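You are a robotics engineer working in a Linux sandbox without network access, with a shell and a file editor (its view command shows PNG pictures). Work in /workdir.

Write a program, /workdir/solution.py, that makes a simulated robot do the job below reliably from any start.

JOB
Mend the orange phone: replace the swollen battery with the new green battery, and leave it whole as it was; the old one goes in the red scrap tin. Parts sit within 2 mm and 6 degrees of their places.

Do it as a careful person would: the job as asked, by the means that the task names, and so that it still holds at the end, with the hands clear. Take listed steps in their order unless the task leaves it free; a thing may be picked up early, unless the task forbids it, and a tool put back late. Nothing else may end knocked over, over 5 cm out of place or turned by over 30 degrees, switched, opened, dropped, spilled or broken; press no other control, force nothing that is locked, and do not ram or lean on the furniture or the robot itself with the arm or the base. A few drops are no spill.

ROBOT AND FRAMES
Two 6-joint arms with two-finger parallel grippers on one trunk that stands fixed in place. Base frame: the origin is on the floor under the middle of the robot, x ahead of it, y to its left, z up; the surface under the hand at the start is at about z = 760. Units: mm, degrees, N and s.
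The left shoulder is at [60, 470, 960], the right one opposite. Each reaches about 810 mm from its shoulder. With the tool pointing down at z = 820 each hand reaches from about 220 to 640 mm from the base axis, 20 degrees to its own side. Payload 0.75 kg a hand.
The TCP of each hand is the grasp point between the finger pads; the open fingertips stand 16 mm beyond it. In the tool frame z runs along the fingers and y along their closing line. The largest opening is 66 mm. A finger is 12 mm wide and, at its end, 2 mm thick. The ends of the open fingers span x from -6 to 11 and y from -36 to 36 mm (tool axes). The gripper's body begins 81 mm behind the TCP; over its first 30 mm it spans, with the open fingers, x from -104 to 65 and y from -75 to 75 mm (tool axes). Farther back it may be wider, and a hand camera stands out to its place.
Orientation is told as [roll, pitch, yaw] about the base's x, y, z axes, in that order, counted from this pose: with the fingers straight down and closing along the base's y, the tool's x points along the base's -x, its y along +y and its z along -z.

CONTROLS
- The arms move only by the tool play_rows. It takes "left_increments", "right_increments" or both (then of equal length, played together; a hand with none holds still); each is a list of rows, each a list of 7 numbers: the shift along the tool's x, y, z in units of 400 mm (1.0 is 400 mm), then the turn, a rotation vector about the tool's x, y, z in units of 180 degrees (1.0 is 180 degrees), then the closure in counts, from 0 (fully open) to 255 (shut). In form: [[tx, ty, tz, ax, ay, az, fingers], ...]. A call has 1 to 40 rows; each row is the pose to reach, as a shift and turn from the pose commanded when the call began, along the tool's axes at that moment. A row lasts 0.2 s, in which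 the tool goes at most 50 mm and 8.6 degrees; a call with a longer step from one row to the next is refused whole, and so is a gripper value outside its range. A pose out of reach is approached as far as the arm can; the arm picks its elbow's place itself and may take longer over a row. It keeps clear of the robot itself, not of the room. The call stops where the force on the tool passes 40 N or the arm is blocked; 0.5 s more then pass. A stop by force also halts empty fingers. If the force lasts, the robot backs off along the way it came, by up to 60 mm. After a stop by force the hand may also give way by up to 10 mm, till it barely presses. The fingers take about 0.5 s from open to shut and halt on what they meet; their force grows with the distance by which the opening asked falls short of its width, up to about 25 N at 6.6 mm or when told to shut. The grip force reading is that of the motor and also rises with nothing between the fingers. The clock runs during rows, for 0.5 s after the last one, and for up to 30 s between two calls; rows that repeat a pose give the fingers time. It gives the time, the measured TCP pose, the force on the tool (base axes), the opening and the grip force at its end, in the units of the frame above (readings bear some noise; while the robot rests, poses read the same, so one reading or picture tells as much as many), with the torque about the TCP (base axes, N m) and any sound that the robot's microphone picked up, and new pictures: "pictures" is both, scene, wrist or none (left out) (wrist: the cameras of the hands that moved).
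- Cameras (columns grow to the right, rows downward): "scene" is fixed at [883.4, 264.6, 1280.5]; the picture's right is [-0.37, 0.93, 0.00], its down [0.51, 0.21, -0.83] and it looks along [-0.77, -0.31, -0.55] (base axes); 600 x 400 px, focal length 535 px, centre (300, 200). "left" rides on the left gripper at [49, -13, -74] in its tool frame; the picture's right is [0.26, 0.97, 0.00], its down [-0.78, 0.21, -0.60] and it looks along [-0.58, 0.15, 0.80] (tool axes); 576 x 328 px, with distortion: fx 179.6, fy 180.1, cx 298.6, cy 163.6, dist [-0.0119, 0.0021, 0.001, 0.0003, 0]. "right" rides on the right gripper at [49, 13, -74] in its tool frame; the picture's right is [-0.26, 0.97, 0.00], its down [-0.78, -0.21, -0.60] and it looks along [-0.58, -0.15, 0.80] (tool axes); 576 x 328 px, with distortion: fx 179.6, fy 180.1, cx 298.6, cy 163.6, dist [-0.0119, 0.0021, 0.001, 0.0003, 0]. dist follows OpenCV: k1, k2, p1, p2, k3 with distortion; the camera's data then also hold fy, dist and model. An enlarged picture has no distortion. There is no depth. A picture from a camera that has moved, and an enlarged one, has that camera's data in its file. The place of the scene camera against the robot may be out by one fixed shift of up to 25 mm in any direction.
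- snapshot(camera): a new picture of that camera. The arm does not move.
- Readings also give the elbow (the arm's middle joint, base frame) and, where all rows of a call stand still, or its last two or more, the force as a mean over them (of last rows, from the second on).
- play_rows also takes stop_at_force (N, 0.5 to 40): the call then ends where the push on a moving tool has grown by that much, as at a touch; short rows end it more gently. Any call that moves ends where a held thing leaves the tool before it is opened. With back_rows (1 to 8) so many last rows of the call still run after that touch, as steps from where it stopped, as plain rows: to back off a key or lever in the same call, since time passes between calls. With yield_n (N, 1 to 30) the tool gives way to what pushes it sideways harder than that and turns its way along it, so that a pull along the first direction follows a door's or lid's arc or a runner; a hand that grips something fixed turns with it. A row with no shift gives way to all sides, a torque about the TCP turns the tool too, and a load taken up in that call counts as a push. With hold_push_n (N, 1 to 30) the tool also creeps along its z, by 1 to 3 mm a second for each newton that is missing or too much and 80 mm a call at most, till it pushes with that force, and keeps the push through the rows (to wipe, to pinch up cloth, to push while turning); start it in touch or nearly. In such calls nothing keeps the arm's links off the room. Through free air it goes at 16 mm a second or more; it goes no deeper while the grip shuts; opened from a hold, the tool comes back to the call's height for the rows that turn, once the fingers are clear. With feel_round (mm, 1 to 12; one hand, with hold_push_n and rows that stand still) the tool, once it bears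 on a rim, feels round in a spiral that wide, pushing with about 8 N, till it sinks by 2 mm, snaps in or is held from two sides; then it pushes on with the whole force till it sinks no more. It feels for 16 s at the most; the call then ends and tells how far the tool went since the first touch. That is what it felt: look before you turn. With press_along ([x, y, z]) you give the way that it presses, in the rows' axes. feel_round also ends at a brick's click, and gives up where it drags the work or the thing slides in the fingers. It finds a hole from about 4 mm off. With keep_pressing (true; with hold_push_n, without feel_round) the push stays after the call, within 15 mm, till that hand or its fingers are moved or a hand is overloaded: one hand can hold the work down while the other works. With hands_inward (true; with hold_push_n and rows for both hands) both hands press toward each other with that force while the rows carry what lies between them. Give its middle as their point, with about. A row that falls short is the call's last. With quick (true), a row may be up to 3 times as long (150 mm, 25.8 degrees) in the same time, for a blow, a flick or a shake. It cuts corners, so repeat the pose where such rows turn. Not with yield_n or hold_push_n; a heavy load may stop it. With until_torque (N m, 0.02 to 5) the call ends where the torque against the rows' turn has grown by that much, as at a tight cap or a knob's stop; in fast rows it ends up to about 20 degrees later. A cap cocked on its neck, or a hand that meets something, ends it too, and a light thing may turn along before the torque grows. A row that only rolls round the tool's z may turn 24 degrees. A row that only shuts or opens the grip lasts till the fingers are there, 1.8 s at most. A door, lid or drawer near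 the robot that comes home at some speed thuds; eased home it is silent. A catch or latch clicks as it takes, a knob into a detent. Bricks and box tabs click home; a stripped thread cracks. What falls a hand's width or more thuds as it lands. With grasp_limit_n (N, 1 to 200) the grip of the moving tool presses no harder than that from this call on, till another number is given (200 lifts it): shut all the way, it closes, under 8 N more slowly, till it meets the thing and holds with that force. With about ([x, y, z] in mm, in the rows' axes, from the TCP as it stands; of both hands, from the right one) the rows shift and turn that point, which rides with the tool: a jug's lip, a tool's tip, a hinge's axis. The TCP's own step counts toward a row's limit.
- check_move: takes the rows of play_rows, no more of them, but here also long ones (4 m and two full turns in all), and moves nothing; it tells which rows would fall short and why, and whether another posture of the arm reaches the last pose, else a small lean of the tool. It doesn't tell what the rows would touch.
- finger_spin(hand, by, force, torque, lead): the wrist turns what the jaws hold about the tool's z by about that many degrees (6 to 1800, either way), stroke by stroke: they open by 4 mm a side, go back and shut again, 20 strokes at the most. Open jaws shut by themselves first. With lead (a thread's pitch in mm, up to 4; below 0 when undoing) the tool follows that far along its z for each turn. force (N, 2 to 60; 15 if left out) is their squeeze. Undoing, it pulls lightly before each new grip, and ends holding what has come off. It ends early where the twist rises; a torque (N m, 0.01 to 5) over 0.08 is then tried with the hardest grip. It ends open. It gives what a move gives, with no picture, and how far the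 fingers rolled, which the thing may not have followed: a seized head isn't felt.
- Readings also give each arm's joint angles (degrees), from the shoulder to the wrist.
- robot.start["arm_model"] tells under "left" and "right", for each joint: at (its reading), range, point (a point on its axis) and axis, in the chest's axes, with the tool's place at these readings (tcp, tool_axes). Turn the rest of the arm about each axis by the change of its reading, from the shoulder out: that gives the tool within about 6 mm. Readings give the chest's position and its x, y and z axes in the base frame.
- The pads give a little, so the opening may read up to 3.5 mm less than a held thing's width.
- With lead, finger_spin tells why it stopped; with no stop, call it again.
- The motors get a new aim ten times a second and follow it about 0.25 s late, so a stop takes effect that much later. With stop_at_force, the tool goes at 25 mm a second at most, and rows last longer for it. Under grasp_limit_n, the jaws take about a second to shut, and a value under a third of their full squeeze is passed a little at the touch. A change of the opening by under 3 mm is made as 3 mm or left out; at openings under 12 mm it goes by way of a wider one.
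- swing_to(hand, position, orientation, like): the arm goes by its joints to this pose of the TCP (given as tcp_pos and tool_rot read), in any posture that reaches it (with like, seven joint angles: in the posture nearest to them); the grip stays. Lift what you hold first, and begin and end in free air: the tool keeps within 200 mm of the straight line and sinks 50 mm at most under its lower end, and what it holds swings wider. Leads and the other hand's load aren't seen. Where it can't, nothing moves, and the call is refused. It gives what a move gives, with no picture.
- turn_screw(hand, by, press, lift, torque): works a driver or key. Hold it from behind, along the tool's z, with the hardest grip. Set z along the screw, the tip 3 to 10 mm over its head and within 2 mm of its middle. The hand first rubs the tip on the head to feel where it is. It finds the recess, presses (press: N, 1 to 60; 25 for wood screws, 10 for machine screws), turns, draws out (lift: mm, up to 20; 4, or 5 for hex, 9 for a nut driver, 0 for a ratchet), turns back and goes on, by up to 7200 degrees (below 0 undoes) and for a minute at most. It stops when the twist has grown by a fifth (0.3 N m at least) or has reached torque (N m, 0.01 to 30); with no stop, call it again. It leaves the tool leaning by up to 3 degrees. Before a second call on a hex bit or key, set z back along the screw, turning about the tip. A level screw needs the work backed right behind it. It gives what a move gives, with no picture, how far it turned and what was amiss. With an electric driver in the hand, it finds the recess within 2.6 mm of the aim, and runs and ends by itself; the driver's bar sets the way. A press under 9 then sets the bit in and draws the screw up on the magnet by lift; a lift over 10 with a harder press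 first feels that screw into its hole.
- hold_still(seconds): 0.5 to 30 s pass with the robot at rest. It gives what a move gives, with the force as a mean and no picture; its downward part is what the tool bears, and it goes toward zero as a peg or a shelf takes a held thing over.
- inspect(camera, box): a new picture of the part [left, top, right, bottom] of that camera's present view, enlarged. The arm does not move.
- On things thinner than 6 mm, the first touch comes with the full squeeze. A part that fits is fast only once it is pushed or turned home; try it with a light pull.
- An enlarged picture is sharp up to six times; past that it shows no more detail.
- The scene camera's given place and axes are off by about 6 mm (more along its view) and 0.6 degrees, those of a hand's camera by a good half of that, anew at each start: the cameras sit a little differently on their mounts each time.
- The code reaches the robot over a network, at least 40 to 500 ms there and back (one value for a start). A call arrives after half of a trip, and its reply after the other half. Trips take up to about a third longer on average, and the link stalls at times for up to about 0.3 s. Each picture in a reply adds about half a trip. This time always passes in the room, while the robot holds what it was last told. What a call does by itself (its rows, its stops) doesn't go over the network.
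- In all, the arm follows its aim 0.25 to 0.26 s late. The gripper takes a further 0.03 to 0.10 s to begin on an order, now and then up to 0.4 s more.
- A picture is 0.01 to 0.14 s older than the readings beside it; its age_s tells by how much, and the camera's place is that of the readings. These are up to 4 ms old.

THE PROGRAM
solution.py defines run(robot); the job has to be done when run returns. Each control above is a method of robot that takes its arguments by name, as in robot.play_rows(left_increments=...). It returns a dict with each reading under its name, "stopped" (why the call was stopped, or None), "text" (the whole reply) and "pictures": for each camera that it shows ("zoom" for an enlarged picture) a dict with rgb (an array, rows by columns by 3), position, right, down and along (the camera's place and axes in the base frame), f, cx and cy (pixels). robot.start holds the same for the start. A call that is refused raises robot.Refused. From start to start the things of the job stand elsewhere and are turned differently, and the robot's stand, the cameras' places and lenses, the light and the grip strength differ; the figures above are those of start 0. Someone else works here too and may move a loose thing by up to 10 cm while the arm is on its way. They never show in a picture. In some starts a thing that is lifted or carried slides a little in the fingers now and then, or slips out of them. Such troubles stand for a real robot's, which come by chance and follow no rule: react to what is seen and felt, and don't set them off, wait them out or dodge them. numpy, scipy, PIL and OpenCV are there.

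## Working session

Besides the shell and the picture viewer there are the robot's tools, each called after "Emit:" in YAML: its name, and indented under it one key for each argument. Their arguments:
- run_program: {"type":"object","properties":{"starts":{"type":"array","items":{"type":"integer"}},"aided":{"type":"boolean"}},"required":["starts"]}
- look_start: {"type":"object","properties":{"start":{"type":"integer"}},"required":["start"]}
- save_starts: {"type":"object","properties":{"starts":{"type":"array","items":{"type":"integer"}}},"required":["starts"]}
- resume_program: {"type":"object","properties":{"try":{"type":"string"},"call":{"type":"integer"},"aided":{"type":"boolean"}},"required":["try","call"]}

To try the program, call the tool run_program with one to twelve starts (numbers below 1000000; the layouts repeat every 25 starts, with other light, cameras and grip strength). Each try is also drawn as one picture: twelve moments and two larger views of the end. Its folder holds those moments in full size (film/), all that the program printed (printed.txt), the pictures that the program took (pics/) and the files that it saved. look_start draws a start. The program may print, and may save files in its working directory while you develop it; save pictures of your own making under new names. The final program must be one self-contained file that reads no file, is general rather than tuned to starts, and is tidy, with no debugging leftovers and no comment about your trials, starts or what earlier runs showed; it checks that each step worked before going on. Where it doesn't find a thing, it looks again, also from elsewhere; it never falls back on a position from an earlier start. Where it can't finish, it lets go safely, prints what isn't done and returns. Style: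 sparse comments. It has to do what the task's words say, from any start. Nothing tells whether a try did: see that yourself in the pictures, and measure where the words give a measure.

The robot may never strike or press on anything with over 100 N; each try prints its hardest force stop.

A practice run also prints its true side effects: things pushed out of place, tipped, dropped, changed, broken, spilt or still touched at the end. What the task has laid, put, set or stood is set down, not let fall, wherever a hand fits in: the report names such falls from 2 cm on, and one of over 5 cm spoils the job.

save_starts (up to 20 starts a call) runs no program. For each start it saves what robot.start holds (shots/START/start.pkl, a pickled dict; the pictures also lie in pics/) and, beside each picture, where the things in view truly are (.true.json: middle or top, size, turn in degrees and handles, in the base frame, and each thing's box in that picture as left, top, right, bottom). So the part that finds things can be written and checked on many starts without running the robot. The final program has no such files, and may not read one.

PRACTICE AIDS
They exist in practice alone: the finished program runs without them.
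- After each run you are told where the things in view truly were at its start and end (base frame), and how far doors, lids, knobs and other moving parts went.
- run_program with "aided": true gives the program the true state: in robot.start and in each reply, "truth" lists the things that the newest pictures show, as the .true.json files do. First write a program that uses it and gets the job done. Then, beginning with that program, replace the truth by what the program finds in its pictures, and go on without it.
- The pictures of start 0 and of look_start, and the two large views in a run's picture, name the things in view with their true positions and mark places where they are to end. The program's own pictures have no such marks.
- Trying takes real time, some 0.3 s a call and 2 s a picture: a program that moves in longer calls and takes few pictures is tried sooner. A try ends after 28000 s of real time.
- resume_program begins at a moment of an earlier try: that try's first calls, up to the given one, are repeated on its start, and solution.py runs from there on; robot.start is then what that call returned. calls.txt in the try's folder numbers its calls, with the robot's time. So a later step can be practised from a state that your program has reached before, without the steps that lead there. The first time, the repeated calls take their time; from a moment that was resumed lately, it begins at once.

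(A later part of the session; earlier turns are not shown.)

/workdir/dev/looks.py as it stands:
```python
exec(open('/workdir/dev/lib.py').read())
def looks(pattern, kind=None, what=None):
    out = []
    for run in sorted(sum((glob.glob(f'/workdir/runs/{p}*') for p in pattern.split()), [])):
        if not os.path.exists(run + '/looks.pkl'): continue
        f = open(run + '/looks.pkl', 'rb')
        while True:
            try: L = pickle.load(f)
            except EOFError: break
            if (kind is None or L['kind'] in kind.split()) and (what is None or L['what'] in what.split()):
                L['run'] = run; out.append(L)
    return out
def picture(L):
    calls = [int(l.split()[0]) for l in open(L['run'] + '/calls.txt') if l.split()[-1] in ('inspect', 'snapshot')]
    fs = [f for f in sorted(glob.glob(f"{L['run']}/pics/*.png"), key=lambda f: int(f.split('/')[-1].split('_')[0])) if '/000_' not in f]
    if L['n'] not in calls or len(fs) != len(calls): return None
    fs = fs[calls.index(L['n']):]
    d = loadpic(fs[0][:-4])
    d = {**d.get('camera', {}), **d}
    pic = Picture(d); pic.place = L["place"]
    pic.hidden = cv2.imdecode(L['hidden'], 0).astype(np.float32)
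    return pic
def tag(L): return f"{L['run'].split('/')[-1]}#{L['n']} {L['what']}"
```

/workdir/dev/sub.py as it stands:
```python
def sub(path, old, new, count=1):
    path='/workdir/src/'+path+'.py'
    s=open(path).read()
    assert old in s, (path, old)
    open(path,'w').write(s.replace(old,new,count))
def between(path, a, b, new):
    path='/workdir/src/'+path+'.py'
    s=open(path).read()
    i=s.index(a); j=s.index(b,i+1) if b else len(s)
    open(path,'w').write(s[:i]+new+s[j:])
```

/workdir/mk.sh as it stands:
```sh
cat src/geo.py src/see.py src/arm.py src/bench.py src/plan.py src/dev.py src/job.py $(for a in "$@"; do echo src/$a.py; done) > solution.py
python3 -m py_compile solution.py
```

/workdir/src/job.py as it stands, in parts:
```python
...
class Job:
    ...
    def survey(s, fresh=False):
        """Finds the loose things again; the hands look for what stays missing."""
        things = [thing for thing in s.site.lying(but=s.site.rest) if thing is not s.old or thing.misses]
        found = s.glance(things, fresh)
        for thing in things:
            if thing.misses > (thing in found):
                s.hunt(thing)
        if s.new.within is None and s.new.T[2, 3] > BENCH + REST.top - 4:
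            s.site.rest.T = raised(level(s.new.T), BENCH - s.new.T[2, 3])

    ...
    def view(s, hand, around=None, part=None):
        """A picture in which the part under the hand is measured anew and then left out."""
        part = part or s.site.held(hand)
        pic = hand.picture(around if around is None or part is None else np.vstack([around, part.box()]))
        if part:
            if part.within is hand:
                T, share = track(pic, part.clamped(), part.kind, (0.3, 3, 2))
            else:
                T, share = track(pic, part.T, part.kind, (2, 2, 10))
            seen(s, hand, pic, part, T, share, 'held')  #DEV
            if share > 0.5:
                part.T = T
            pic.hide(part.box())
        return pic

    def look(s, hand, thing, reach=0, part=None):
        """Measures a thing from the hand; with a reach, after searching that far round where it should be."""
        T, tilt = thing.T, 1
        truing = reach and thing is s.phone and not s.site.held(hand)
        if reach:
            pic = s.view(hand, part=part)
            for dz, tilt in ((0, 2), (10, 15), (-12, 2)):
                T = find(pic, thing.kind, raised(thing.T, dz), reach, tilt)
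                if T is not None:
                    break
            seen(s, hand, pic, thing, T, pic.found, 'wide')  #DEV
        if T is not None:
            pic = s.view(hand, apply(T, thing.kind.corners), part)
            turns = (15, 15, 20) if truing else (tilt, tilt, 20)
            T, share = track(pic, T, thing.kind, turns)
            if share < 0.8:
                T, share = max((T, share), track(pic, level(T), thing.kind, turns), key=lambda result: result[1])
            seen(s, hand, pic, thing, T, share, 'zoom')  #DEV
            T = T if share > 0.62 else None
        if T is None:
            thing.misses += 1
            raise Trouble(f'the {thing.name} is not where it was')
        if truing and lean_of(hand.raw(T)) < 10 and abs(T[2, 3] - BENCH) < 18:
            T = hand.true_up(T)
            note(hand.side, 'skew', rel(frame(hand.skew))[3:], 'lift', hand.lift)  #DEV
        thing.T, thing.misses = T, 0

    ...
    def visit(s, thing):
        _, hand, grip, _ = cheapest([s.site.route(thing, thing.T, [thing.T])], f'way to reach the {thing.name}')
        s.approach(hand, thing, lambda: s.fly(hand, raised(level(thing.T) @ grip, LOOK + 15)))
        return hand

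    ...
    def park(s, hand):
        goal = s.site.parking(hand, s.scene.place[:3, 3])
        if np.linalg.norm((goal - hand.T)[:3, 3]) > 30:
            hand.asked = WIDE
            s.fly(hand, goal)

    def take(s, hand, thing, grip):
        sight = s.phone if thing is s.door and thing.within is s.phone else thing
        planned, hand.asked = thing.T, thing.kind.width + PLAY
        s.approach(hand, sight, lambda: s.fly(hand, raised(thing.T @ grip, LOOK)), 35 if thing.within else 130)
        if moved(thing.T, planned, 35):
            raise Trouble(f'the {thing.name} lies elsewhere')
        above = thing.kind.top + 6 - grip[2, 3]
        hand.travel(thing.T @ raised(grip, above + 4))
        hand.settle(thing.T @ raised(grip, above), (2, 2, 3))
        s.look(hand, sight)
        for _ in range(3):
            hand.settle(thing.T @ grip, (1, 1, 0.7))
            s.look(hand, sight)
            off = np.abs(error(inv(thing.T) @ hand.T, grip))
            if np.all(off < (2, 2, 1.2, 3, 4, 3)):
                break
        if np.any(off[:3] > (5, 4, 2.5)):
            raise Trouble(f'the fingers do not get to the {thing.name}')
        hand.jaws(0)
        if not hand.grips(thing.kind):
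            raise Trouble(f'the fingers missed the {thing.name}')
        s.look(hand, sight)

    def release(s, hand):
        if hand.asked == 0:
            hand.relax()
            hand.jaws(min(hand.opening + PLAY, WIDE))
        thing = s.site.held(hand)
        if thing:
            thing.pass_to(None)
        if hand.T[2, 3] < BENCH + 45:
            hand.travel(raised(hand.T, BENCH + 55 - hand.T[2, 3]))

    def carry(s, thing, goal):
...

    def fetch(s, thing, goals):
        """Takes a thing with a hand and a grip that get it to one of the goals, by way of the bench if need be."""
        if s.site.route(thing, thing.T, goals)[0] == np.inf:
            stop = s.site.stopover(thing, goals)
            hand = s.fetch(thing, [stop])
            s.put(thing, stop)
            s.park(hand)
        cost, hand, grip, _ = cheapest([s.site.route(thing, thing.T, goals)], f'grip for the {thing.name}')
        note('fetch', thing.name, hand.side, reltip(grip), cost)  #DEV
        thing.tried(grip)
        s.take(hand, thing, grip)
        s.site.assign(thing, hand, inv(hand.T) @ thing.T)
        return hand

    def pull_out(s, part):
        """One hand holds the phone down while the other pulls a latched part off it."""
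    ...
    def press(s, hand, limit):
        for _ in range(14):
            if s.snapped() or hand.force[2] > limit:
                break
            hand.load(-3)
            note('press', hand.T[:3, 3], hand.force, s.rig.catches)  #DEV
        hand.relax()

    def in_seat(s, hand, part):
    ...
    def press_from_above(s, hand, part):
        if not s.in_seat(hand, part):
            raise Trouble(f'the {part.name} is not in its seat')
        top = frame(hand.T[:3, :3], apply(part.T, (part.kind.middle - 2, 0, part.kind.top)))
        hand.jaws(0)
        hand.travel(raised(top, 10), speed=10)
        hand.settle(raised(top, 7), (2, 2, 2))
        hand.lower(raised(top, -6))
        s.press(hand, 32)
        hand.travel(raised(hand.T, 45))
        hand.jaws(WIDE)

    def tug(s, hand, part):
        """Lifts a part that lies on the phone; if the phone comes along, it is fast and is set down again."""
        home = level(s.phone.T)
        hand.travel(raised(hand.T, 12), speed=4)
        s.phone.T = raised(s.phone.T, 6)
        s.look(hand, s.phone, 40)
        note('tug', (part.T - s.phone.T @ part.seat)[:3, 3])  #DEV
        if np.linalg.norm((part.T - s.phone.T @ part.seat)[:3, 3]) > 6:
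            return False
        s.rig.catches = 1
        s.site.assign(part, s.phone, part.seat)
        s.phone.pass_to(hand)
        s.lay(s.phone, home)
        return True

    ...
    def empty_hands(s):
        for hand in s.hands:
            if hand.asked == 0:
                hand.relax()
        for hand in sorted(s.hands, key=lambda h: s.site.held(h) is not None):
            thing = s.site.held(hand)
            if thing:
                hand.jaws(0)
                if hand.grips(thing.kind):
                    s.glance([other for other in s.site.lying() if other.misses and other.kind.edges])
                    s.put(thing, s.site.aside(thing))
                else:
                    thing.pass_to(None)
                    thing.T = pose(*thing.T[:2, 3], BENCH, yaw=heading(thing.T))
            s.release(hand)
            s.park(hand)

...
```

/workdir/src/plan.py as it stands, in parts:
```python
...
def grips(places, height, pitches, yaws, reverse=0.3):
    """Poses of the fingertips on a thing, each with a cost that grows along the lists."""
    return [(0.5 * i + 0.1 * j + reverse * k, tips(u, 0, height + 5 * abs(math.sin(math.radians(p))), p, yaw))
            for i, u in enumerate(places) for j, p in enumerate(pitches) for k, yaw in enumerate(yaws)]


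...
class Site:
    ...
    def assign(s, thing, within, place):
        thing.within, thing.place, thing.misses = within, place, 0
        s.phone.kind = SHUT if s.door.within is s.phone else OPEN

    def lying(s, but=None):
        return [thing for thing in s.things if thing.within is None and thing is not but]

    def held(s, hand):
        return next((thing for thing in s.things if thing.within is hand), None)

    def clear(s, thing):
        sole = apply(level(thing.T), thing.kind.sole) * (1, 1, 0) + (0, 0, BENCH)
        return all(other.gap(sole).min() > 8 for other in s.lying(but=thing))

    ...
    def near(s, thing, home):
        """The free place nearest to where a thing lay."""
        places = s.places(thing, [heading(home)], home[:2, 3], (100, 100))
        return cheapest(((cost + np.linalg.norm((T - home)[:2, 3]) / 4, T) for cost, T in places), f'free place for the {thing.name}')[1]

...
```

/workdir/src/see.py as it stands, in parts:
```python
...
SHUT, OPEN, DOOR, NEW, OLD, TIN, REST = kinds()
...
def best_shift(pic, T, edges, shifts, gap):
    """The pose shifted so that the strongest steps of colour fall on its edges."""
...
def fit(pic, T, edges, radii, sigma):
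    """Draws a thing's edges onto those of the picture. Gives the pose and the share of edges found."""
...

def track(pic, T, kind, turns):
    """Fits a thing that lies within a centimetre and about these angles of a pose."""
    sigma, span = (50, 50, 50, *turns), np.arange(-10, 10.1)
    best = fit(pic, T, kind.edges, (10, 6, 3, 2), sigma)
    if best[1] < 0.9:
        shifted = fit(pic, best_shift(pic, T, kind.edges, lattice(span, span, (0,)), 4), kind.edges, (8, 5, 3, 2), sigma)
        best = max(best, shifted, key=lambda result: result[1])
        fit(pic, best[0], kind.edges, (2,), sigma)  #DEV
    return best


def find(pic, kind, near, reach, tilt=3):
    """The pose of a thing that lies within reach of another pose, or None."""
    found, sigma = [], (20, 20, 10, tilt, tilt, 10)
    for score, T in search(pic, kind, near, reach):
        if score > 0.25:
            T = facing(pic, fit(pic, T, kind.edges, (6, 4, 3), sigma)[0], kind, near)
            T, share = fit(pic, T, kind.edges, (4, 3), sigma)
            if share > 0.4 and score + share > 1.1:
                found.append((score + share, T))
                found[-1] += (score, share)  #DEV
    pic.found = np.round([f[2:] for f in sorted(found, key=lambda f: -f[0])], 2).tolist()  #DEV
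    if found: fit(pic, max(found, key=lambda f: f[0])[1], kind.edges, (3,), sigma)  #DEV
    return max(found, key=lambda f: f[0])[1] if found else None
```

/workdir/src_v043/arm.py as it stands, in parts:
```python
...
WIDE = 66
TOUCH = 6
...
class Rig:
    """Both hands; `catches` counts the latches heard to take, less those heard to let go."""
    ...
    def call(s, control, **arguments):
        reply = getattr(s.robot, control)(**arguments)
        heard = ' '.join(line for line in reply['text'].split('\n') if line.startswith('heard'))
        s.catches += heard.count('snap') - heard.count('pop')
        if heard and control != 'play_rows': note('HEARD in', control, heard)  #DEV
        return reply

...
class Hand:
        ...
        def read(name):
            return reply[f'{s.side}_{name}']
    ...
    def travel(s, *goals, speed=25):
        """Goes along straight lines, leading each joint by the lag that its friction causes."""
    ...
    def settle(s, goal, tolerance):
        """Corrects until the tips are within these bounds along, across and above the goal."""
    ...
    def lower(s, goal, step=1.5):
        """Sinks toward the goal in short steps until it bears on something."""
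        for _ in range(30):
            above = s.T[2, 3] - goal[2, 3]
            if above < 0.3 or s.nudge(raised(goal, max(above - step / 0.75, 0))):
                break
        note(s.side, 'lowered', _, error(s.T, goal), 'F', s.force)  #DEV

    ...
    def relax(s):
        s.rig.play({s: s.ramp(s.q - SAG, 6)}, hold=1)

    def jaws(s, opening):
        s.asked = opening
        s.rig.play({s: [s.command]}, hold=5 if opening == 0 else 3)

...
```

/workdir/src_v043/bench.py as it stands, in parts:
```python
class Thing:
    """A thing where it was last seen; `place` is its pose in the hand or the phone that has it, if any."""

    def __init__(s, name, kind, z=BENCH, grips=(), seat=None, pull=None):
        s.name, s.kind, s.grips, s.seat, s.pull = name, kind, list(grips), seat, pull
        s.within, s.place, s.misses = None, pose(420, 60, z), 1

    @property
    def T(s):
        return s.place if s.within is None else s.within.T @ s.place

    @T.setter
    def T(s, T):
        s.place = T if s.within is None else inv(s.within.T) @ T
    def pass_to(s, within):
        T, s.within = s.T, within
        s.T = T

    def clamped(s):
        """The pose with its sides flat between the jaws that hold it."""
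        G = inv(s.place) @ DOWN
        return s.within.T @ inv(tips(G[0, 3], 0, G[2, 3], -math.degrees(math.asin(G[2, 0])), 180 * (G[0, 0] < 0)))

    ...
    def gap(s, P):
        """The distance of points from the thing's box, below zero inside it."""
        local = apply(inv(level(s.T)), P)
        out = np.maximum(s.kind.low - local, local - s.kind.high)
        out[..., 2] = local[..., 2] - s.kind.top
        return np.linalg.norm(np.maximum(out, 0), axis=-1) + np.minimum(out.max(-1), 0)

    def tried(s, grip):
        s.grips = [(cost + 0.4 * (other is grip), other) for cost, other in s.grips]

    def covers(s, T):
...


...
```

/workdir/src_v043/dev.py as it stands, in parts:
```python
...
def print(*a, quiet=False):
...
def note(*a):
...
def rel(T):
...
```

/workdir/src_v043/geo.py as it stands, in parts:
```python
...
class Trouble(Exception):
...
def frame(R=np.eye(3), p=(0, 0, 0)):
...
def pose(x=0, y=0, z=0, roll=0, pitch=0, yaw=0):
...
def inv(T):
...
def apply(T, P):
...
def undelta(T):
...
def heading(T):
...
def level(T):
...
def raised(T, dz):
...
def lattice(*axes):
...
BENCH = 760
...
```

View /workdir/runs/045_start104/film.png

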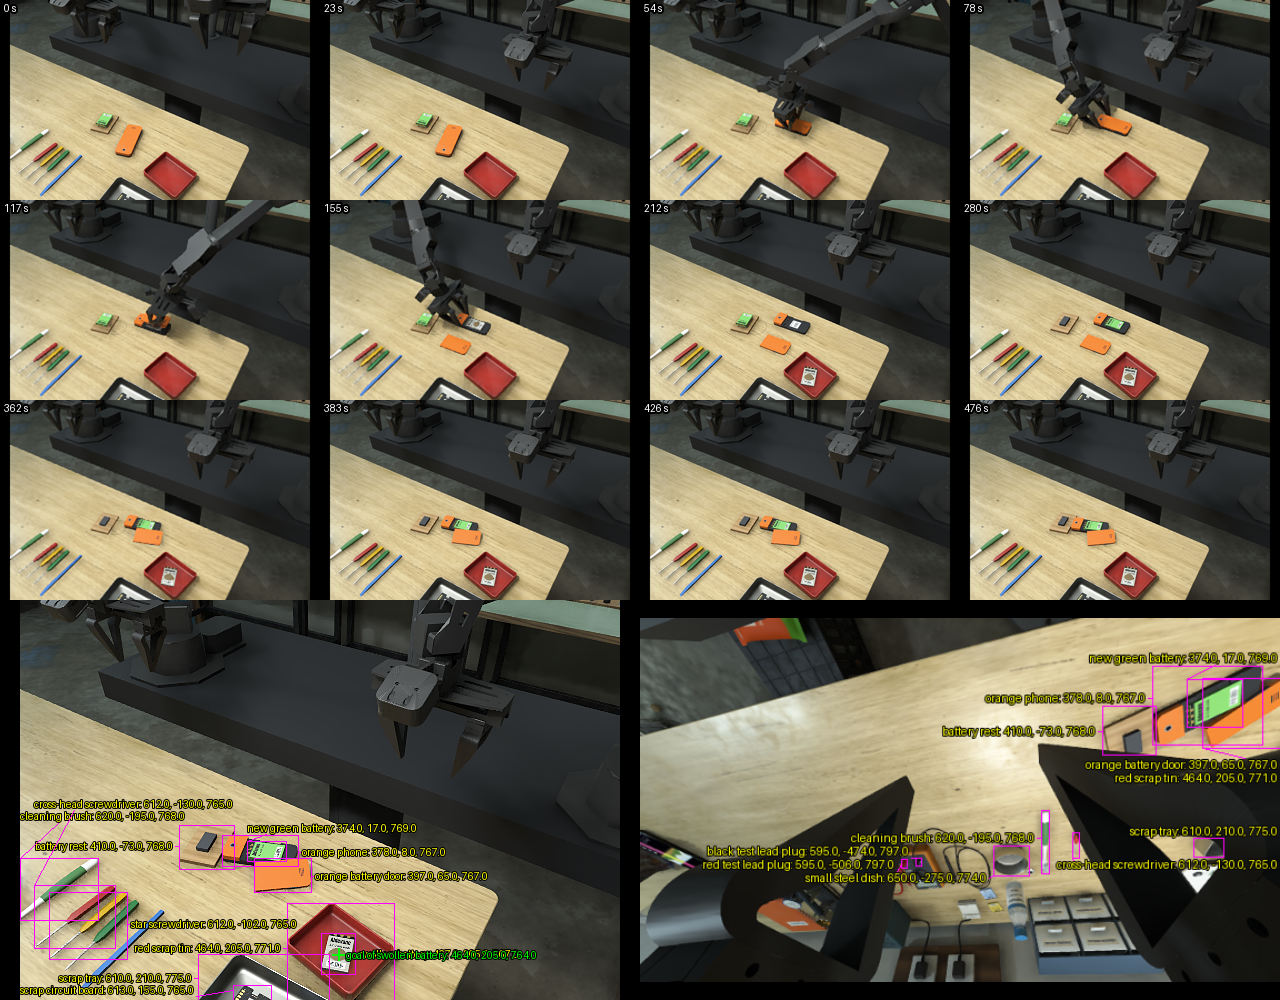

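```bash
cd /workdir && cat > /tmp/o5.py <<'EOF'
import os,time
os.environ['SRC']='geo see arm bench dev'
exec(open('/workdir/dev/looks.py').read())
from builtins import print
Ls=[L for L in looks('045_start104','DOOR','zoom') if 220<L['n']<345]
for L in Ls:
    pic=picture(L)
    out=[]
    T0=L['T']
    if T0 is None: continue
    M=pose(-15)
    for r,p in ((0,0),(12,0),(-12,0),(0,12),(0,-12)):
        T,sh=track(pic,T0@M@pose(roll=r,pitch=p)@inv(M),DOOR,(15,15,20))
        out.append(f"{sh:.2f} {rel(T)[2:5]}")
    print(L['n'],L['share'],L['truth']['door']['tilt'],' | '.join(out))
EOF
python3 /tmp/o5.py; grep -n -B22 -A22 "Trouble" runs/045_start109/log.txt | cut -c1-190
```

```text
224 0.99 0 0.99 [759.7  -0.2  -0.3] | 0.99 [759.7  -0.   -0.4] | 0.99 [759.7  -0.4  -0.3] | 0.99 [759.7  -0.3  -0.3] | 0.99 [759.7  -0.1  -0.4]
227 1.0 0 1.00 [759.9  -0.1  -0. ] | 1.00 [759.9   0.   -0.1] | 1.00 [759.9  -0.2  -0. ] | 1.00 [759.9  -0.1  -0. ] | 1.00 [759.9  -0.   -0.1]
240 0.99 0 0.99 [759.5  -0.    0. ] | 0.99 [759.5   0.1  -0. ] | 0.99 [759.5  -0.2   0.1] | 0.99 [759.5  -0.1   0.1] | 0.99 [759.5   0.   -0. ]
242 0.98 0 0.97 [759.5   0.3  -0.1] | 0.98 [759.5   0.4  -0.1] | 0.97 [759.5   0.1  -0. ] | 0.97 [759.5   0.2  -0. ] | 0.97 [759.5   0.3  -0.1]
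258 0.83 11 1.00 [762.1 -10.7  -0.5] | 0.77 [759.2   4.4  -0.4] | 1.00 [762.2 -10.9  -0.5] | 1.00 [762.1 -10.5  -0.4] | 1.00 [762.1 -10.7  -0.5]
260 0.73 11 0.91 [763.  -10.7  -0.8] | 0.69 [764.6   5.3  -0.5] | 0.91 [763.  -11.1  -0.9] | 0.91 [762.9 -10.6  -0.8] | 0.91 [763.  -10.8  -0.9]
263 0.75 11 0.91 [762.4 -11.   -0.4] | 0.70 [763.7   5.4  -0.1] | 0.91 [762.5 -11.2  -0.5] | 0.91 [762.4 -10.9  -0.4] | 0.91 [762.5 -11.   -0.4]
265 0.74 11 0.91 [762.  -10.7  -0.1] | 0.74 [762.9   5.2   0.3] | 0.91 [762.1 -11.   -0.1] | 0.91 [762.  -10.7  -0. ] | 0.91 [762.  -10.8  -0.1]
267 0.74 11 0.91 [762.  -10.9  -0.1] | 0.71 [762.9   5.3   0.1] | 0.92 [762.  -11.1  -0.2] | 0.91 [762.  -10.9  -0.1] | 0.91 [762.  -10.9  -0.1]
273 0.8 11 0.97 [763.9 -10.   -0.1] | 0.75 [764.1   2.    0.5] | 0.99 [764.  -10.6  -0.4] | 0.98 [763.8  -9.7   0.1] | 0.96 [764.  -10.4  -0.4]
276 0.73 11 1.00 [763.3 -10.5  -0.2] | 0.67 [766.2   6.3   0.3] | 1.00 [763.3 -10.7  -0.2] | 1.00 [763.2 -10.4  -0.1] | 1.00 [763.3 -10.5  -0.2]
278 0.73 11 1.00 [763.4 -10.6  -0.2] | 0.65 [766.6   6.7   0.3] | 1.00 [763.4 -10.8  -0.2] | 1.00 [763.4 -10.5  -0.1] | 1.00 [763.4 -10.6  -0.2]
280 0.73 11 1.00 [763.4 -10.4  -0.1] | 0.67 [766.    5.8   0.2] | 1.00 [763.4 -10.7  -0.1] | 1.00 [763.4 -10.3  -0. ] | 1.00 [763.4 -10.4  -0.1]
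282 0.73 11 1.00 [763.3 -10.3  -0.1] | 0.67 [766.    5.8   0.3] | 1.00 [763.3 -10.5  -0.2] | 1.00 [763.3 -10.2  -0.1] | 1.00 [763.3 -10.4  -0.2]
288 0.8 11 0.98 [764.3  -9.2   0.4] | 0.74 [764.5   2.1   0.8] | 0.98 [764.4  -9.4   0.3] | 0.98 [764.3  -9.1   0.6] | 0.98 [764.4  -9.4   0.2]
292 0.73 11 1.00 [763.7  -9.3   0.6] | 0.66 [766.1   5.5   0.9] | 1.00 [763.8 -10.3   0.6] | 1.00 [763.7  -9.2   0.7] | 1.00 [763.7  -9.4   0.5]
295 0.73 11 1.00 [763.5  -9.4   0.7] | 0.68 [766.    5.5   1. ] | 1.00 [763.6 -10.2   0.7] | 1.00 [763.5  -9.5   0.8] | 1.00 [763.5  -9.4   0.6]
297 0.73 11 1.00 [763.5  -9.4   0.7] | 0.67 [765.7   5.    0.8] | 1.00 [763.6 -10.    0.7] | 1.00 [763.5  -9.4   0.8] | 1.00 [763.5  -9.4   0.6]
299 0.73 11 1.00 [763.5  -9.7   0.5] | 0.66 [766.8   6.7   0.9] | 1.00 [763.5 -10.1   0.4] | 1.00 [763.5  -9.7   0.6] | 1.00 [763.5  -9.8   0.4]
305 0.8 11 0.99 [758.6 -11.9   1.3] | 0.70 [756.8   7.1   0.3] | 0.99 [758.6 -12.    1.2] | 0.99 [758.6 -11.9   1.4] | 0.99 [758.6 -11.9   1. ]
308 0.68 11 0.88 [758.3 -12.4   0.7] | 0.62 [753.2   8.7  -0.4] | 0.89 [758.3 -12.4   0.7] | 0.90 [758.5 -12.2   2.2] | 0.88 [758.3 -12.4   0.6]
310 0.69 11 0.90 [758.5 -12.4   0.9] | 0.63 [753.8   8.5  -0.2] | 0.90 [758.5 -12.4   0.9] | 0.91 [758.5 -12.4   0.9] | 0.90 [758.5 -12.4   0.8]
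312 0.68 11 0.91 [758.4 -12.5   0.8] | 0.63 [753.7   6.9  -0. ] | 0.91 [758.4 -12.5   0.8] | 0.91 [758.4 -12.5   0.9] | 0.91 [758.4 -12.5   0.7]
314 0.68 11 0.92 [758.2 -12.3   1. ] | 0.64 [753.7   7.4   0.1] | 0.92 [758.2 -12.4   1. ] | 0.92 [758.2 -12.4   1. ] | 0.92 [758.2 -12.3   0.9]
320 0.8 11 0.98 [763.5 -10.    0.1] | 0.69 [763.    4.8   0.3] | 0.98 [763.5 -10.3   0. ] | 0.98 [763.4  -9.9   0.2] | 0.98 [763.5 -10.2   0. ]
326 0.71 11 1.00 [762.9 -10.7  -0. ] | 0.67 [765.    5.7   0.3] | 1.00 [762.9 -10.9  -0.1] | 0.99 [762.9 -10.6   0. ] | 1.00 [762.9 -10.7  -0.1]
330 0.71 11 1.00 [763.1 -10.6  -0.3] | 0.65 [765.8   6.3   0.1] | 1.00 [763.1 -10.8  -0.3] | 1.00 [763.1 -10.6  -0.2] | 1.00 [763.1 -10.6  -0.3]
332 0.73 11 0.99 [762.9 -10.6  -0.3] | 0.65 [765.4   6.5   0.1] | 0.99 [762.9 -10.7  -0.3] | 0.99 [762.9 -10.6  -0.2] | 0.99 [762.9 -10.6  -0.3]
334 0.73 11 0.99 [762.9 -10.7  -0.1] | 0.66 [765.2   6.    0.2] | 0.99 [763.  -10.9  -0.2] | 0.99 [762.9 -10.7  -0.1] | 0.99 [763.  -10.8  -0.2]
340 0.77 11 0.93 [759.8 -12.4   0.2] | 0.82 [756.7   9.6   1.9] | 0.92 [759.7 -12.6   0.2] | 0.81 [755.9   1.5   2.7] | 0.92 [759.7 -12.5   0.1]
343 0.73 11 0.76 [755.5   0.2   1.5] | 0.73 [754.8  10.9   1.6] | 0.91 [759.6 -12.3   0.3] | 0.76 [755.4   0.5   1.6] | 0.91 [759.6 -12.2   0.3]
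6-   #11 left wide phone at [378.1 157.4 762.8 -0.7 1.1 26.3] tip [ 8.8 9.1 59.4 1. -1.1 -3. ] [[0.85, 0.83]]
7-   #12 left zoom phone at [377.9 157.1 763.1 -1.9 1.3 26.3] tip [ 8.9 8. 59.3 2.3 -1.3 -2.9] 0.98
8-   left skew [ 2.3 -0.3 -0. ] lift -2.56
9-   shift [-3.5 -9.6 0. ]
10-== take off the door  (call 15, t 24.0)
11-   truth: phone [381, 163, 767] y24 t0 | new [343, 48, 779] y28 t0 | door [367, 157, 772] y24 t0
12-CHECKPOINT steptakedoor 15
13-   phone to [ 340. -100. 760. 0. 0. -50.]
14-   fetch phone left [ 0. 0. 4.2 0. -20. 0. ] 0.81
15-   #18 left wide phone at [376.2 160.9 757.8 -0.2 0. 26.3] tip [ 5. -0.9 47.8 0.8 -20.4 -3.1] [[0.78, 0.84]]
16-   #19 left zoom phone at [376.4 161. 758. 0.3 0.7 26.2] tip [ 4.2 -0.5 47.7 0.3 -21.1 -2.9] 0.96
17-   left skew [ 2.3 -1. -0. ] lift -0.47
18-   left settled 1 [-0.2 1.6 -1.7] [ 0.4 0. -0.1] F [ 0.2 -0.4 0.9]
19-   #22 left zoom phone at [377.7 161.6 760.4 0.1 -0.1 26.5] tip [ -1. 1.4 18. 0.3 -20. -0.4] 0.94
20-   left settled 11 [-0.2 -0.3 0.5] [-0.4 -0.3 -0. ] F [-2. 1.6 1.4]
21-   #35 left zoom phone at [377. 160.5 759.9 0.1 -0.1 26.5] tip [ 0.9 0.5 5.1 -0.2 -20. 0. ] 0.94
22-   #37 left zoom phone at [377. 161.2 760. 0.1 0. 26.6] tip [ 0.8 -0.1 5. -0.2 -20. 0.1] 0.95
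23-   #40 left held phone at [342.2 -94.5 786.9 0.9 1.1 -49.9] tip [ 0.9 -0.1 4.9 0. -20.2 0. ] 0.91
24-   left lowered 0 [ 2.4 1.5 17.9 0.6 -0.2 -0. ] F [-0.9 4.4 8.6]
25-   #46 left wide phone at [342. -97.6 765.4 -0.7 0.4 -50.6] tip [ -0.4 5.5 41.5 2.3 -19.4 0. ] [[0.87, 0.87]]
26-   #47 left zoom phone at [341.8 -97.5 765.5 -0.7 0.6 -50.5] tip [ -0.4 5.6 41.4 2.4 -19.7 -0.1] 0.92
27-   left skew [ 2.3 -2. -0. ] lift -5.86
28:Trouble: found no way to reach the phone with both hands
29-   at call 48 [('left', array([301.2, 278.8, 965.2]), 66.0, array([ 2.6, -2.2,  0. ])), ('right', array([ 299.3, -220.4,  965.1]), 66.0, array([ 2.7,  1.9, -0.5]))]
30-   truth: phone [345, -96, 767] y-52 t0 | new [343, 48, 779] y28 t0 | door [336, -84, 772] y-52 t0
31-   phone to [ 320. -100. 760. 0. 0. -50.]
32-   fetch phone right [0. 0. 2.5 0. 0. 0. ] 0.05
33-   #51 right wide phone at [342.6 -91. 761. 0.4 0.6 -53.5] tip [ 2.7 -4.6 48.5 -0.3 -0.3 2.9] [[0.92, 0.94]]
34-   #52 right zoom phone at [342.6 -90.8 761.1 1. 0.9 -53.5] tip [ 2.5 -4.2 48.5 -0.8 -0.7 2.9] 1.0
35-   right skew [-1.4 0.2 0. ] lift -0.94
36-   right settled 1 [ 0.5 -1. 0.6] [-0.2 -0. -0.1] F [-1.1 -3.4 0.4]
37-   #55 right zoom phone at [342.8 -92.2 759.9 -0. -0. -53.6] tip [ 0.1 -1.2 20.7 -0.1 -0.1 -0. ] 0.99
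38-   right settled 8 [-0.9 -0.6 0.4] [-0. 0. 0.3] F [0.3 1.2 0.7]
39-   #64 right zoom phone at [342.7 -92. 759.8 -0.1 0.1 -53.7] tip [-0.7 -0.7 3. 0. -0.1 0.4] 0.91
40-   #66 right zoom phone at [341.8 -92.9 759.8 -0.3 0.1 -53.2] tip [-0.8 0. 3. 0.1 -0.1 0.2] 0.96
41-   #69 right held phone at [319.9 -98.8 798.7 0.6 0.3 -49.9] tip [-0.9 0.1 3.1 0. -0. 0.2] 0.87
42-#73 t94.0 right at [319.7 -98.1 762.6] lag [0.4 4.4 4.7] F [-0.9 -0.6  6.6] q [ 54.2  34.4  96.    1.   48.1 103.2] aim [-0.2  0.7  0.  -0.4  0.4  0.3] open 47.3 ['heard: pop']
43-   right lowered 3 [ 0.2 1.1 11.5 0.2 0. 0.1] F [-0.7 -0.6 9.6]
44-#76 t97.9 right at [319.2 -97.7 762.8] lag [-1.8 -1.5 -5.2] F [ 0.4  0.4 -1. ] q [ 54.2  34.4  96.1   1.2  48.1 103. ] aim [ 0.  -0.5 -0.1 -0.3  0.   0.2] open 58.2 ['heard: snap']
45-   #78 right wide phone at [319.6 -99. 760.3 -0.1 -0. -49.6] tip [-1.7 2.8 59.4 0.8 0.5 -0. ] [[0.96, 0.95]]
46-   #79 right zoom phone at [319.5 -98.9 760.2 0.1 0.3 -49.7] tip [-1.9 3.1 59.5 0.6 0.2 0. ] 1.0
47-   right skew [-1.7 0.2 0. ] lift -1.12
48-   #82 right wide phone at [ 324. -100.8 760.7 -0.4 -0.9 -49.9] tip [24.4 -1.1 48.6 0.7 33.3 0.5] [[0.98, 0.91]]
49-   #83 right zoom phone at [ 323.9 -100.7 760.7 -0.9 -1.2 -49.9] tip [24.8 -1.4 48.4 1.3 33.6 0.8] 1.0
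50-   right skew [-0.2 0.2 0. ] lift -2.35
```

```bash
cd /workdir && cat > /tmp/o6.py <<'EOF'
import os,time
os.environ['SRC']='geo see arm bench dev'
exec(open('/workdir/dev/looks.py').read())
from builtins import print
key={'DOOR':'door','NEW':'new','OLD':'old','SHUT':'phone','OPEN':'phone','TIN':'tin'}
for kind in 'NEW OLD DOOR TIN SHUT OPEN'.split():
  Ls=[L for L in looks('040 041 042 043 044 045',kind,'zoom') if L['T'] is not None and L['share']<0.88 and '104' not in L['run']]
  gains=[]
  for L in Ls:
    pic=picture(L)
    if pic is None: continue
    K=globals()[kind]
    T0=L['T']
    M=pose(K.middle or 0)
    base=track(pic,T0,K,(1,1,20))
    best=max((track(pic,level(T0)@M@pose(roll=r,pitch=p)@inv(M),K,(15,15,20)) for r,p in ((0,0),(12,0),(-12,0),(0,12),(0,-12))),key=lambda r:r[1])
    d=undelta(inv(T0)@best[0])
    gains.append(best[1]-base[1])
    if best[1]-base[1]>0.03: print(kind,tag(L),f"{base[1]:.2f} -> {best[1]:.2f}",d,'true tilt',L['truth'].get(key[kind],{}).get('tilt'))
  print(kind,len(gains),np.round(np.percentile(gains,[50,90,100]),2).tolist() if gains else '')
EOF
python3 /tmp/o6.py
```

```text
NEW 041_start4#165 zoom 0.81 -> 0.92 [-0.   0.3  0.7  5.6 -0.1  0. ] true tilt 0
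NEW 041_start4#168 zoom 0.83 -> 0.94 [ 0.1  0.2  0.9  2.2 -1.9  0.2] true tilt 0
NEW 041_start4#173 zoom 0.83 -> 0.92 [ 0.   0.2  0.9  3.1 -1.4  0.2] true tilt 0
NEW 042_start11#325 zoom 0.75 -> 0.99 [-0.4  0.  -0.1 -0.3  1.5 -0.3] true tilt 0
NEW 042_start11#336 zoom 0.85 -> 0.94 [-0.4 -0.  -0.1 -0.3  1.2 -0.4] true tilt 0
NEW 042_start13#175 zoom 0.74 -> 0.97 [ 0.2  0.1  1.   2.5 -3.3  0.1] true tilt 0
NEW 042_start13#178 zoom 0.83 -> 0.94 [ 0.1  0.2  0.7  1.7 -2.8  0.2] true tilt 0
NEW 042_start13#189 zoom 0.80 -> 0.95 [ 0.   0.3  1.1  2.5 -2.6  0.8] true tilt 0
NEW 042_start13#191 zoom 0.77 -> 0.98 [-0.   0.3  1.2  2.  -2.7  0.7] true tilt 0
NEW 042_start15#166 zoom 0.83 -> 0.90 [-0.1 -0.4 -0.  -4.8  1.3 -0.3] true tilt 0
NEW 042_start6#157 zoom 0.83 -> 0.92 [-0.1  0.3  1.1  3.5 -0.9  0.4] true tilt 0
NEW 042_start6#159 zoom 0.82 -> 0.96 [-0.   0.3  1.1  3.3 -1.4  0.5] true tilt 0
NEW 043_start15#193 zoom 0.86 -> 0.91 [-0.  -0.  -0.  -0.3 -0.  -0.1] true tilt 0
NEW 043_start17#152 zoom 0.80 -> 0.96 [-0.   0.3  0.9  3.8 -1.2  0.2] true tilt 0
NEW 043_start17#159 zoom 0.83 -> 0.91 [ 0.1  0.1  0.4  1.6 -1.5  0.3] true tilt 0
NEW 043_start17#162 zoom 0.84 -> 0.90 [ 0.   0.1  0.5  1.5 -1.3  0.3] true tilt 0
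NEW 043_start17#164 zoom 0.81 -> 0.90 [ 0.   0.2  0.6  1.3 -1.3  0.4] true tilt 0
NEW 043_start18#177 zoom 0.86 -> 0.90 [ 0.  -0.   0.  -0.1  0.2  0. ] true tilt 0
NEW 043_start19#169 zoom 0.79 -> 0.87 [-0.   0.1  1.4  1.7 -1.3 -0.1] true tilt 0
NEW 043_start19#175 zoom 0.86 -> 0.90 [ 0.   0.2  0.8  3.  -1.4  0.2] true tilt 0
NEW 043_start19#183 zoom 0.87 -> 0.90 [-0.   0.2  0.8  1.9 -1.3  0.3] true tilt 0
NEW 043_start24#246 zoom 0.78 -> 0.85 [-0.6  0.2 -0.4  2.1  3.7  0. ] true tilt 3
NEW 043_start24#248 zoom 0.87 -> 1.00 [-0.1  0.2 -0.3  2.5  3.  -0.1] true tilt 3
NEW 043_start24#251 zoom 0.89 -> 1.00 [-0.1  0.1  0.1  2.8  2.3  0.2] true tilt 3
NEW 043_start24#253 zoom 0.89 -> 1.00 [-0.1  0.   0.2  2.8  2.2  0.3] true tilt 3
NEW 045_start100#165 zoom 0.78 -> 0.92 [-0.   0.2  0.8  3.1 -0.9 -0. ] true tilt 0
NEW 045_start100#169 zoom 0.81 -> 0.87 [-0.   0.1  0.8  1.7 -1.6  0. ] true tilt 0
NEW 045_start100#181 zoom 0.84 -> 0.90 [ 0.   0.1  0.6  1.2 -1.6  0.1] true tilt 0
NEW 045_start102#158 zoom 0.79 -> 0.90 [-0.   0.  -0.1 -2.5  1.7  0.2] true tilt 0
NEW 045_start102#162 zoom 0.79 -> 0.87 [-0.  -0.1 -0.  -2.1  0.5 -0.2] true tilt 0
NEW 045_start102#164 zoom 0.81 -> 0.86 [-0.  -0.1 -0.2 -3.5  0.7 -0.1] true tilt 0
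NEW 045_start105#186 zoom 0.79 -> 0.87 [-0.   0.1  0.1  0.9 -0.1  0.3] true tilt 0
NEW 045_start106#202 zoom 0.83 -> 0.95 [-0.1  0.3  1.2  3.3 -0.8  0.3] true tilt 0
NEW 045_start106#215 zoom 0.85 -> 0.95 [-0.   0.3  1.   2.8 -1.1  0.3] true tilt 0
NEW 045_start106#217 zoom 0.84 -> 0.95 [-0.   0.2  0.9  3.1 -1.   0.2] true tilt 0
NEW 045_start108#157 zoom 0.73 -> 0.90 [ 0.1  0.1  0.8  1.4 -2.2  0. ] true tilt 0
NEW 045_start108#159 zoom 0.83 -> 0.93 [ 0.3  0.   0.4  0.3 -2.2  0.3] true tilt 0
NEW 045_start108#163 zoom 0.85 -> 0.88 [ 0.3 -0.  -0.8 -0.  -1.8 -0.1] true tilt 0
NEW 045_start109#240 zoom 0.80 -> 0.90 [-0.4  0.1  0.6  1.7 -0.   0.2] true tilt 0
NEW 64 [0.06, 0.14, 0.24]
OLD 042_start10#145 zoom 0.74 -> 1.00 [ 0.1 -0.   2.2  0.3 22.3  0.3] true tilt 21
OLD 1 [0.26, 0.26, 0.26]
DOOR 042_start7#236 zoom 0.81 -> 0.90 [ 1.6  0.5 -2.3  6.5  1.   0.5] true tilt 0
DOOR 2 [0.05, 0.09, 0.1]
TIN 043_start15#144 zoom 0.87 -> 0.93 [ 0.1  0.5 -0.3  1.8 -0.2  0.5] true tilt 0
TIN 045_start100#160 zoom 0.85 -> 0.93 [ 0.  -0.3 -1.1 -0.  -2.5  0.1] true tilt 0
TIN 3 [0.06, 0.07, 0.07]
SHUT 041_start23#298 zoom 0.81 -> 0.86 [ 0.  -0.  -0.1 -0.1 -0.1  0. ] true tilt 0
SHUT 042_start10#258 zoom 0.87 -> 0.91 [-0.   0.   0.1  0.1  0.1 -0. ] true tilt 0
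SHUT 042_start10#260 zoom 0.86 -> 0.92 [-0.2  0.1  0.5 -0.1  0.5 -0.1] true tilt 0
SHUT 042_start12#277 zoom 0.79 -> 0.83 [-0.  -0.   0.1 -0.   0.1 -0. ] true tilt 0
SHUT 042_start14#264 zoom 0.85 -> 0.89 [ 0.1 -0.1 -0.6  0.1 -0.6  0.1] true tilt 0
SHUT 043_start18#273 zoom 0.74 -> 0.78 [ 0.1  0.1 -0.3 -0.  -0.3 -0.1] true tilt 0
SHUT 044_start24#347 zoom 0.83 -> 0.87 [-0.1  0.1  0.3  0.  -0.6  0.1] true tilt 0
SHUT 044_start24#355 zoom 0.72 -> 0.83 [-0.   0.1  0.2 -0.2 -0.4 -0. ] true tilt 0
SHUT 045_start100#277 zoom 0.85 -> 0.92 [ 0.1 -0.  -0.6  0.1 -0.6  0.1] true tilt 0
SHUT 045_start107#267 zoom 0.86 -> 0.92 [-0.1  0.   0.3 -0.2  0.3 -0.1] true tilt 0
SHUT 26 [0.02, 0.06, 0.11]
OPEN 042_start12#219 zoom 0.86 -> 0.91 [ 0.  -0.3 -6.1  1.  -8.6  0.8] true tilt 0
OPEN 042_start12#236 zoom 0.84 -> 0.90 [ 0.5 -0.3  0.7  1.2  1.4  0.8] true tilt 0
OPEN 042_start12#247 zoom 0.85 -> 0.92 [ 0.  -0.5 -5.   1.2 -6.9  1. ] true tilt 0
OPEN 043_start24#179 zoom 0.64 -> 0.89 [ 9.   1.7 -3.8 -0.1  5.   0.2] true tilt 0
OPEN 043_start24#184 zoom 0.61 -> 0.93 [ 7.1  0.9 -2.  -0.   4.8  0.8] true tilt 0
OPEN 043_start24#190 zoom 0.47 -> 0.94 [ 7.5  1.1 -1.  -0.4  6.   0.6] true tilt 0
OPEN 043_start24#194 zoom 0.43 -> 0.94 [10.8  1.4 -3.8 -0.5  5.7  2.1] true tilt 0
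OPEN 043_start24#196 zoom 0.44 -> 0.95 [10.6  1.5 -3.9  1.   5.3  1.9] true tilt 0
OPEN 043_start24#199 zoom 0.41 -> 0.96 [10.8  1.4 -3.7  0.1  5.3  2. ] true tilt 0
OPEN 043_start24#207 zoom 0.41 -> 0.94 [10.9  1.4 -3.5 -0.2  5.2  2. ] true tilt 0
OPEN 043_start24#219 zoom 0.52 -> 0.89 [ 6.9  0.9 -3.5 -0.1  5.5  1.4] true tilt 0
OPEN 043_start24#241 zoom 0.53 -> 0.84 [ 7.   1.  -4.2  0.2  5.4  1.3] true tilt 0
OPEN 044_start24#197 zoom 0.91 -> 0.96 [ 0.9  0.1 -0.2 -0.1  0.7  0.1] true tilt 0
OPEN 044_start24#205 zoom 0.82 -> 0.94 [-0.1 -0.3  0.8 -0.2  0.9  0.3] true tilt 0
OPEN 044_start3#247 zoom 0.82 -> 0.94 [ 0.6  0.1 -0.5  0.7  0.1  0.2] true tilt 1
OPEN 045_start109#165 zoom 0.87 -> 0.90 [ 0.   0.1  0.1 -0.5  0.2 -0.2] true tilt 0
OPEN 045_start109#267 zoom 0.83 -> 0.88 [-0.7 -0.1  1.4  0.   1.3  0.4] true tilt 0
OPEN 045_start109#272 zoom 0.76 -> 0.83 [-0.8 -0.   1.2  0.1  0.9  0.3] true tilt 0
OPEN 045_start109#276 zoom 0.77 -> 0.91 [ 0.9 -0.1 -0.2 -0.4  0.5 -0.2] true tilt 0
OPEN 045_start109#278 zoom 0.81 -> 0.88 [-0.7 -0.1  1.  -0.4  0.9  0.3] true tilt 0
OPEN 045_start109#286 zoom 0.82 -> 0.90 [ 0.8 -0.1 -0.2  0.1  0.5 -0.1] true tilt 0
OPEN 045_start109#291 zoom 0.78 -> 0.83 [ 0.6 -0.1 -0.2 -0.2  0.2 -0.1] true tilt 0
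OPEN 37 [0.05, 0.48, 0.55]
```

```bash
cd /workdir && cp -r src src_v045 && cat > /tmp/e2.py <<'EOF'
exec(open('/workdir/dev/sub.py').read())
sub('bench', '''    """A thing where it was last seen; `place` is its pose in the hand or the phone that has it, if any."""
''', '''    """A thing where it was last seen; `place` is its pose in the hand or the phone that has it, if any.

    `misses` counts the looks that failed, `upsets` the drops and failed grips after which it may lie askew.
    """
''')
sub('bench', "s.within, s.place, s.misses = None, pose(420, 60, z), 1", "s.within, s.place, s.misses, s.upsets = None, pose(420, 60, z), 1, 0")
sub('plan', "thing.within, thing.place, thing.misses = within, place, 0", "thing.within, thing.place, thing.misses, thing.upsets = within, place, 0, 0")

between('see', 'def track(', 'def find(', '''def track(pic, guesses, kind, turns):
    """Fits a thing that lies within a centimetre and about these angles of one of the guessed poses."""
    sigma, span = (50, 50, 50, *turns), np.arange(-10, 10.1)
    fits = []
    for T in guesses:
        fits.append(fit(pic, T, kind.edges, (10, 6, 3, 2), sigma))
        if fits[-1][1] < 0.9:
            shifted = best_shift(pic, T, kind.edges, lattice(span, span, (0,)), 4)
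            fits.append(fit(pic, shifted, kind.edges, (8, 5, 3, 2), sigma))
    best = max(fits, key=lambda result: result[1])
    fit(pic, best[0], kind.edges, (2,), sigma)  #DEV
    return best


''')
sub('job', "track(pic, part.clamped(), part.kind, (0.3, 3, 2))", "track(pic, [part.clamped()], part.kind, (0.3, 3, 2))")
sub('job', "track(pic, part.T, part.kind, (2, 2, 10))", "track(pic, [part.T], part.kind, (2, 2, 10))")
sub('job', """            turns = (15, 15, 20) if truing else (tilt, tilt, 20)
            T, share = track(pic, T, thing.kind, turns)
            if share < 0.8:
                T, share = max((T, share), track(pic, level(T), thing.kind, turns), key=lambda result: result[1])
""", """            askew = thing.upsets and thing is not s.phone
            turns = (15, 15, 20) if truing or askew else (tilt, tilt, 20)
            T, share = track(pic, [T], thing.kind, turns)
            if share < (0.95 if askew else 0.8):
                leans = lattice((-14, 0, 14), (-14, 0, 14)) if askew else [(0, 0)]
                T, share = track(pic, [T] + [level(T) @ pose(0, 0, 0, *lean) for lean in leans], thing.kind, turns)
""")
sub('job', """            if np.all(off < (2, 2, 1.2, 3, 4, 3)):
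                break
""", """            if np.all(off < (2, 2, 1.2, 3, 4, 3)) or off[2] > 2.5 and hand.force[2] > 1.5 * TOUCH:
                break
""")
sub('job', """        if thing:
            thing.pass_to(None)
        if hand.T[2, 3] < BENCH + 45:
""", """        if thing:
            thing.pass_to(None)
            thing.upsets = int(not s.site.clear(thing))
        if hand.T[2, 3] < BENCH + 45:
""")
sub('job', """                    thing.T = pose(*thing.T[:2, 3], BENCH, yaw=heading(thing.T))
""", """                    thing.T, thing.upsets = pose(*thing.T[:2, 3], BENCH, yaw=heading(thing.T)), 1
""")
sub('job', '''    def fetch(s, thing, goals):
        """Takes a thing with a hand and a grip that get it to one of the goals, by way of the bench if need be."""
''', '''    def touch(s, hand, part):
        top = frame(hand.T[:3, :3], apply(part.T, (part.kind.middle - 2, 0, part.kind.top)))
        hand.jaws(0)
        hand.travel(raised(top, 10), speed=10)
        hand.settle(raised(top, 7), (2, 2, 2))
        hand.lower(raised(top, -6))

    def withdraw(s, hand):
        hand.relax()
        hand.travel(raised(hand.T, 45))
        hand.jaws(WIDE)

    def draw_clear(s, part):
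        """Draws a part away from what hems it in, with the fingertips pressed lightly on it."""
        hand = s.visit(part)
        goal = level(s.tin.T) if s.tin.covers(part.T) else s.site.near(part, part.T)
        shift = (goal - part.T)[:3, 3]
        note('draw clear', shift)  #DEV
        s.touch(hand, part)
        pressed = raised(hand.T, -5)
        hand.travel(pressed, frame(p=shift) @ pressed, speed=4)
        note('drawn', hand.T[:3, 3], hand.force)  #DEV
        part.T = frame(p=shift) @ level(part.T)
        s.withdraw(hand)
        s.look(hand, part, 130)
        s.park(hand)

    def fetch(s, thing, goals):
        """Takes a thing with a hand and a grip that get it to one of the goals, by way of the bench if need be."""
        if thing.upsets in (2, 4, 6) and thing is not s.phone:
            thing.upsets += 1
            s.draw_clear(thing)
''')
sub('job', """        thing.tried(grip)
        s.take(hand, thing, grip)
        s.site.assign""", """        thing.tried(grip)
        try:
            s.take(hand, thing, grip)
        finally:
            thing.upsets += 1
        s.site.assign""")
between('job', "        top = frame(hand.T[:3, :3], apply(part.T, (part.kind.middle - 2, 0, part.kind.top)))\n        hand.jaws(0)\n        hand.travel(raised(top, 10), speed=10)\n        hand.settle(raised(top, 7), (2, 2, 2))\n        hand.lower(raised(top, -6))\n        s.press(hand, 32)", "    def tug(", """        s.touch(hand, part)
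        s.press(hand, 32)
        s.withdraw(hand)

""")
sub('job', """            note('press', hand.T[:3, 3], hand.force, s.rig.catches)  #DEV
        hand.relax()
""", """            note('press', hand.T[:3, 3], hand.force, s.rig.catches)  #DEV
""")
EOF
python3 /tmp/e2.py && cat > src/x8.py <<'EOF'


_play = Rig.play
_rng = np.random.default_rng()
_drops = {}
_job = []
_init = Job.__init__
def _keep(s, robot):
    _init(s, robot)
    _job.append(s)
Job.__init__ = _keep
def _dropping(s, paths, hold=0):
    job = _job[-1]
    for h, p in paths.items():
        thing = job.site.held(h)
        if thing and h.grips(thing.kind) and len(p) > 2 and thing.T[2, 3] > BENCH + 22 and np.linalg.norm((p[-1] - p[0])[:2, 3]) > 25 and p[-1][2, 3] > BENCH + 22:
            key = (thing.name, job.old.within is job.tin)
            if _drops.get(key, 0) < (1 if thing is job.phone else 2) and _rng.random() < (0.3 if thing is job.phone else 0.7):
                def hemmed(T):
                    A = T @ thing.place
                    sole = apply(level(A), thing.kind.sole) * (1, 1, 0) + (0, 0, BENCH)
                    return min(o.gap(sole).min() for o in job.site.lying()) < 6
                ks = [k for k in range(len(p)) if hemmed(p[k])] or list(range(len(p)))
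                k = ks[_rng.integers(len(ks))]
                _drops[key] = _drops.get(key, 0) + 1
                _play(s, {h: p[:k + 1]}, 2)
                h.asked = min(h.opening + 8, WIDE)
                _play(s, {h: [h.command]}, 4)
                h.jaws(0)
                s.call('snapshot', camera='scene')
                print('DROPPED', thing.name)
                raise Trouble('injected drop of the ' + thing.name)
    return _play(s, paths, hold)
Rig.play = _dropping
EOF
sh mk.sh x8 && sed -n '/def press(/,/def tug/p' src/job.py
```

```text
    def press(s, hand, limit):
        for _ in range(14):
            if s.snapped() or hand.force[2] > limit:
                break
            hand.load(-3)
            note('press', hand.T[:3, 3], hand.force, s.rig.catches)  #DEV

    def in_seat(s, hand, part):
        s.look(hand, s.phone, part=part)
        return s.misfit(part) < 2

    def press_from_above(s, hand, part):
        if not s.in_seat(hand, part):
            raise Trouble(f'the {part.name} is not in its seat')
        s.touch(hand, part)
        s.press(hand, 32)
        s.withdraw(hand)

    def tug(s, hand, part):
```

```bash
cd /workdir && cat > /tmp/e3.py <<'EOF'
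exec(open('/workdir/dev/sub.py').read())
sub('job', "if thing.upsets in (2, 4, 6) and thing is not s.phone:", "if thing.upsets in (2, 4, 6) and thing.within is None and thing is not s.phone:")
sub('job', "if s.new.within is None and s.new.T[2, 3] > BENCH + REST.top - 4:", "if s.new.within is None and not s.new.upsets and s.new.T[2, 3] > BENCH + REST.top - 4:")
EOF
python3 /tmp/e3.py && sh mk.sh x8
```

```text
(no output)
```

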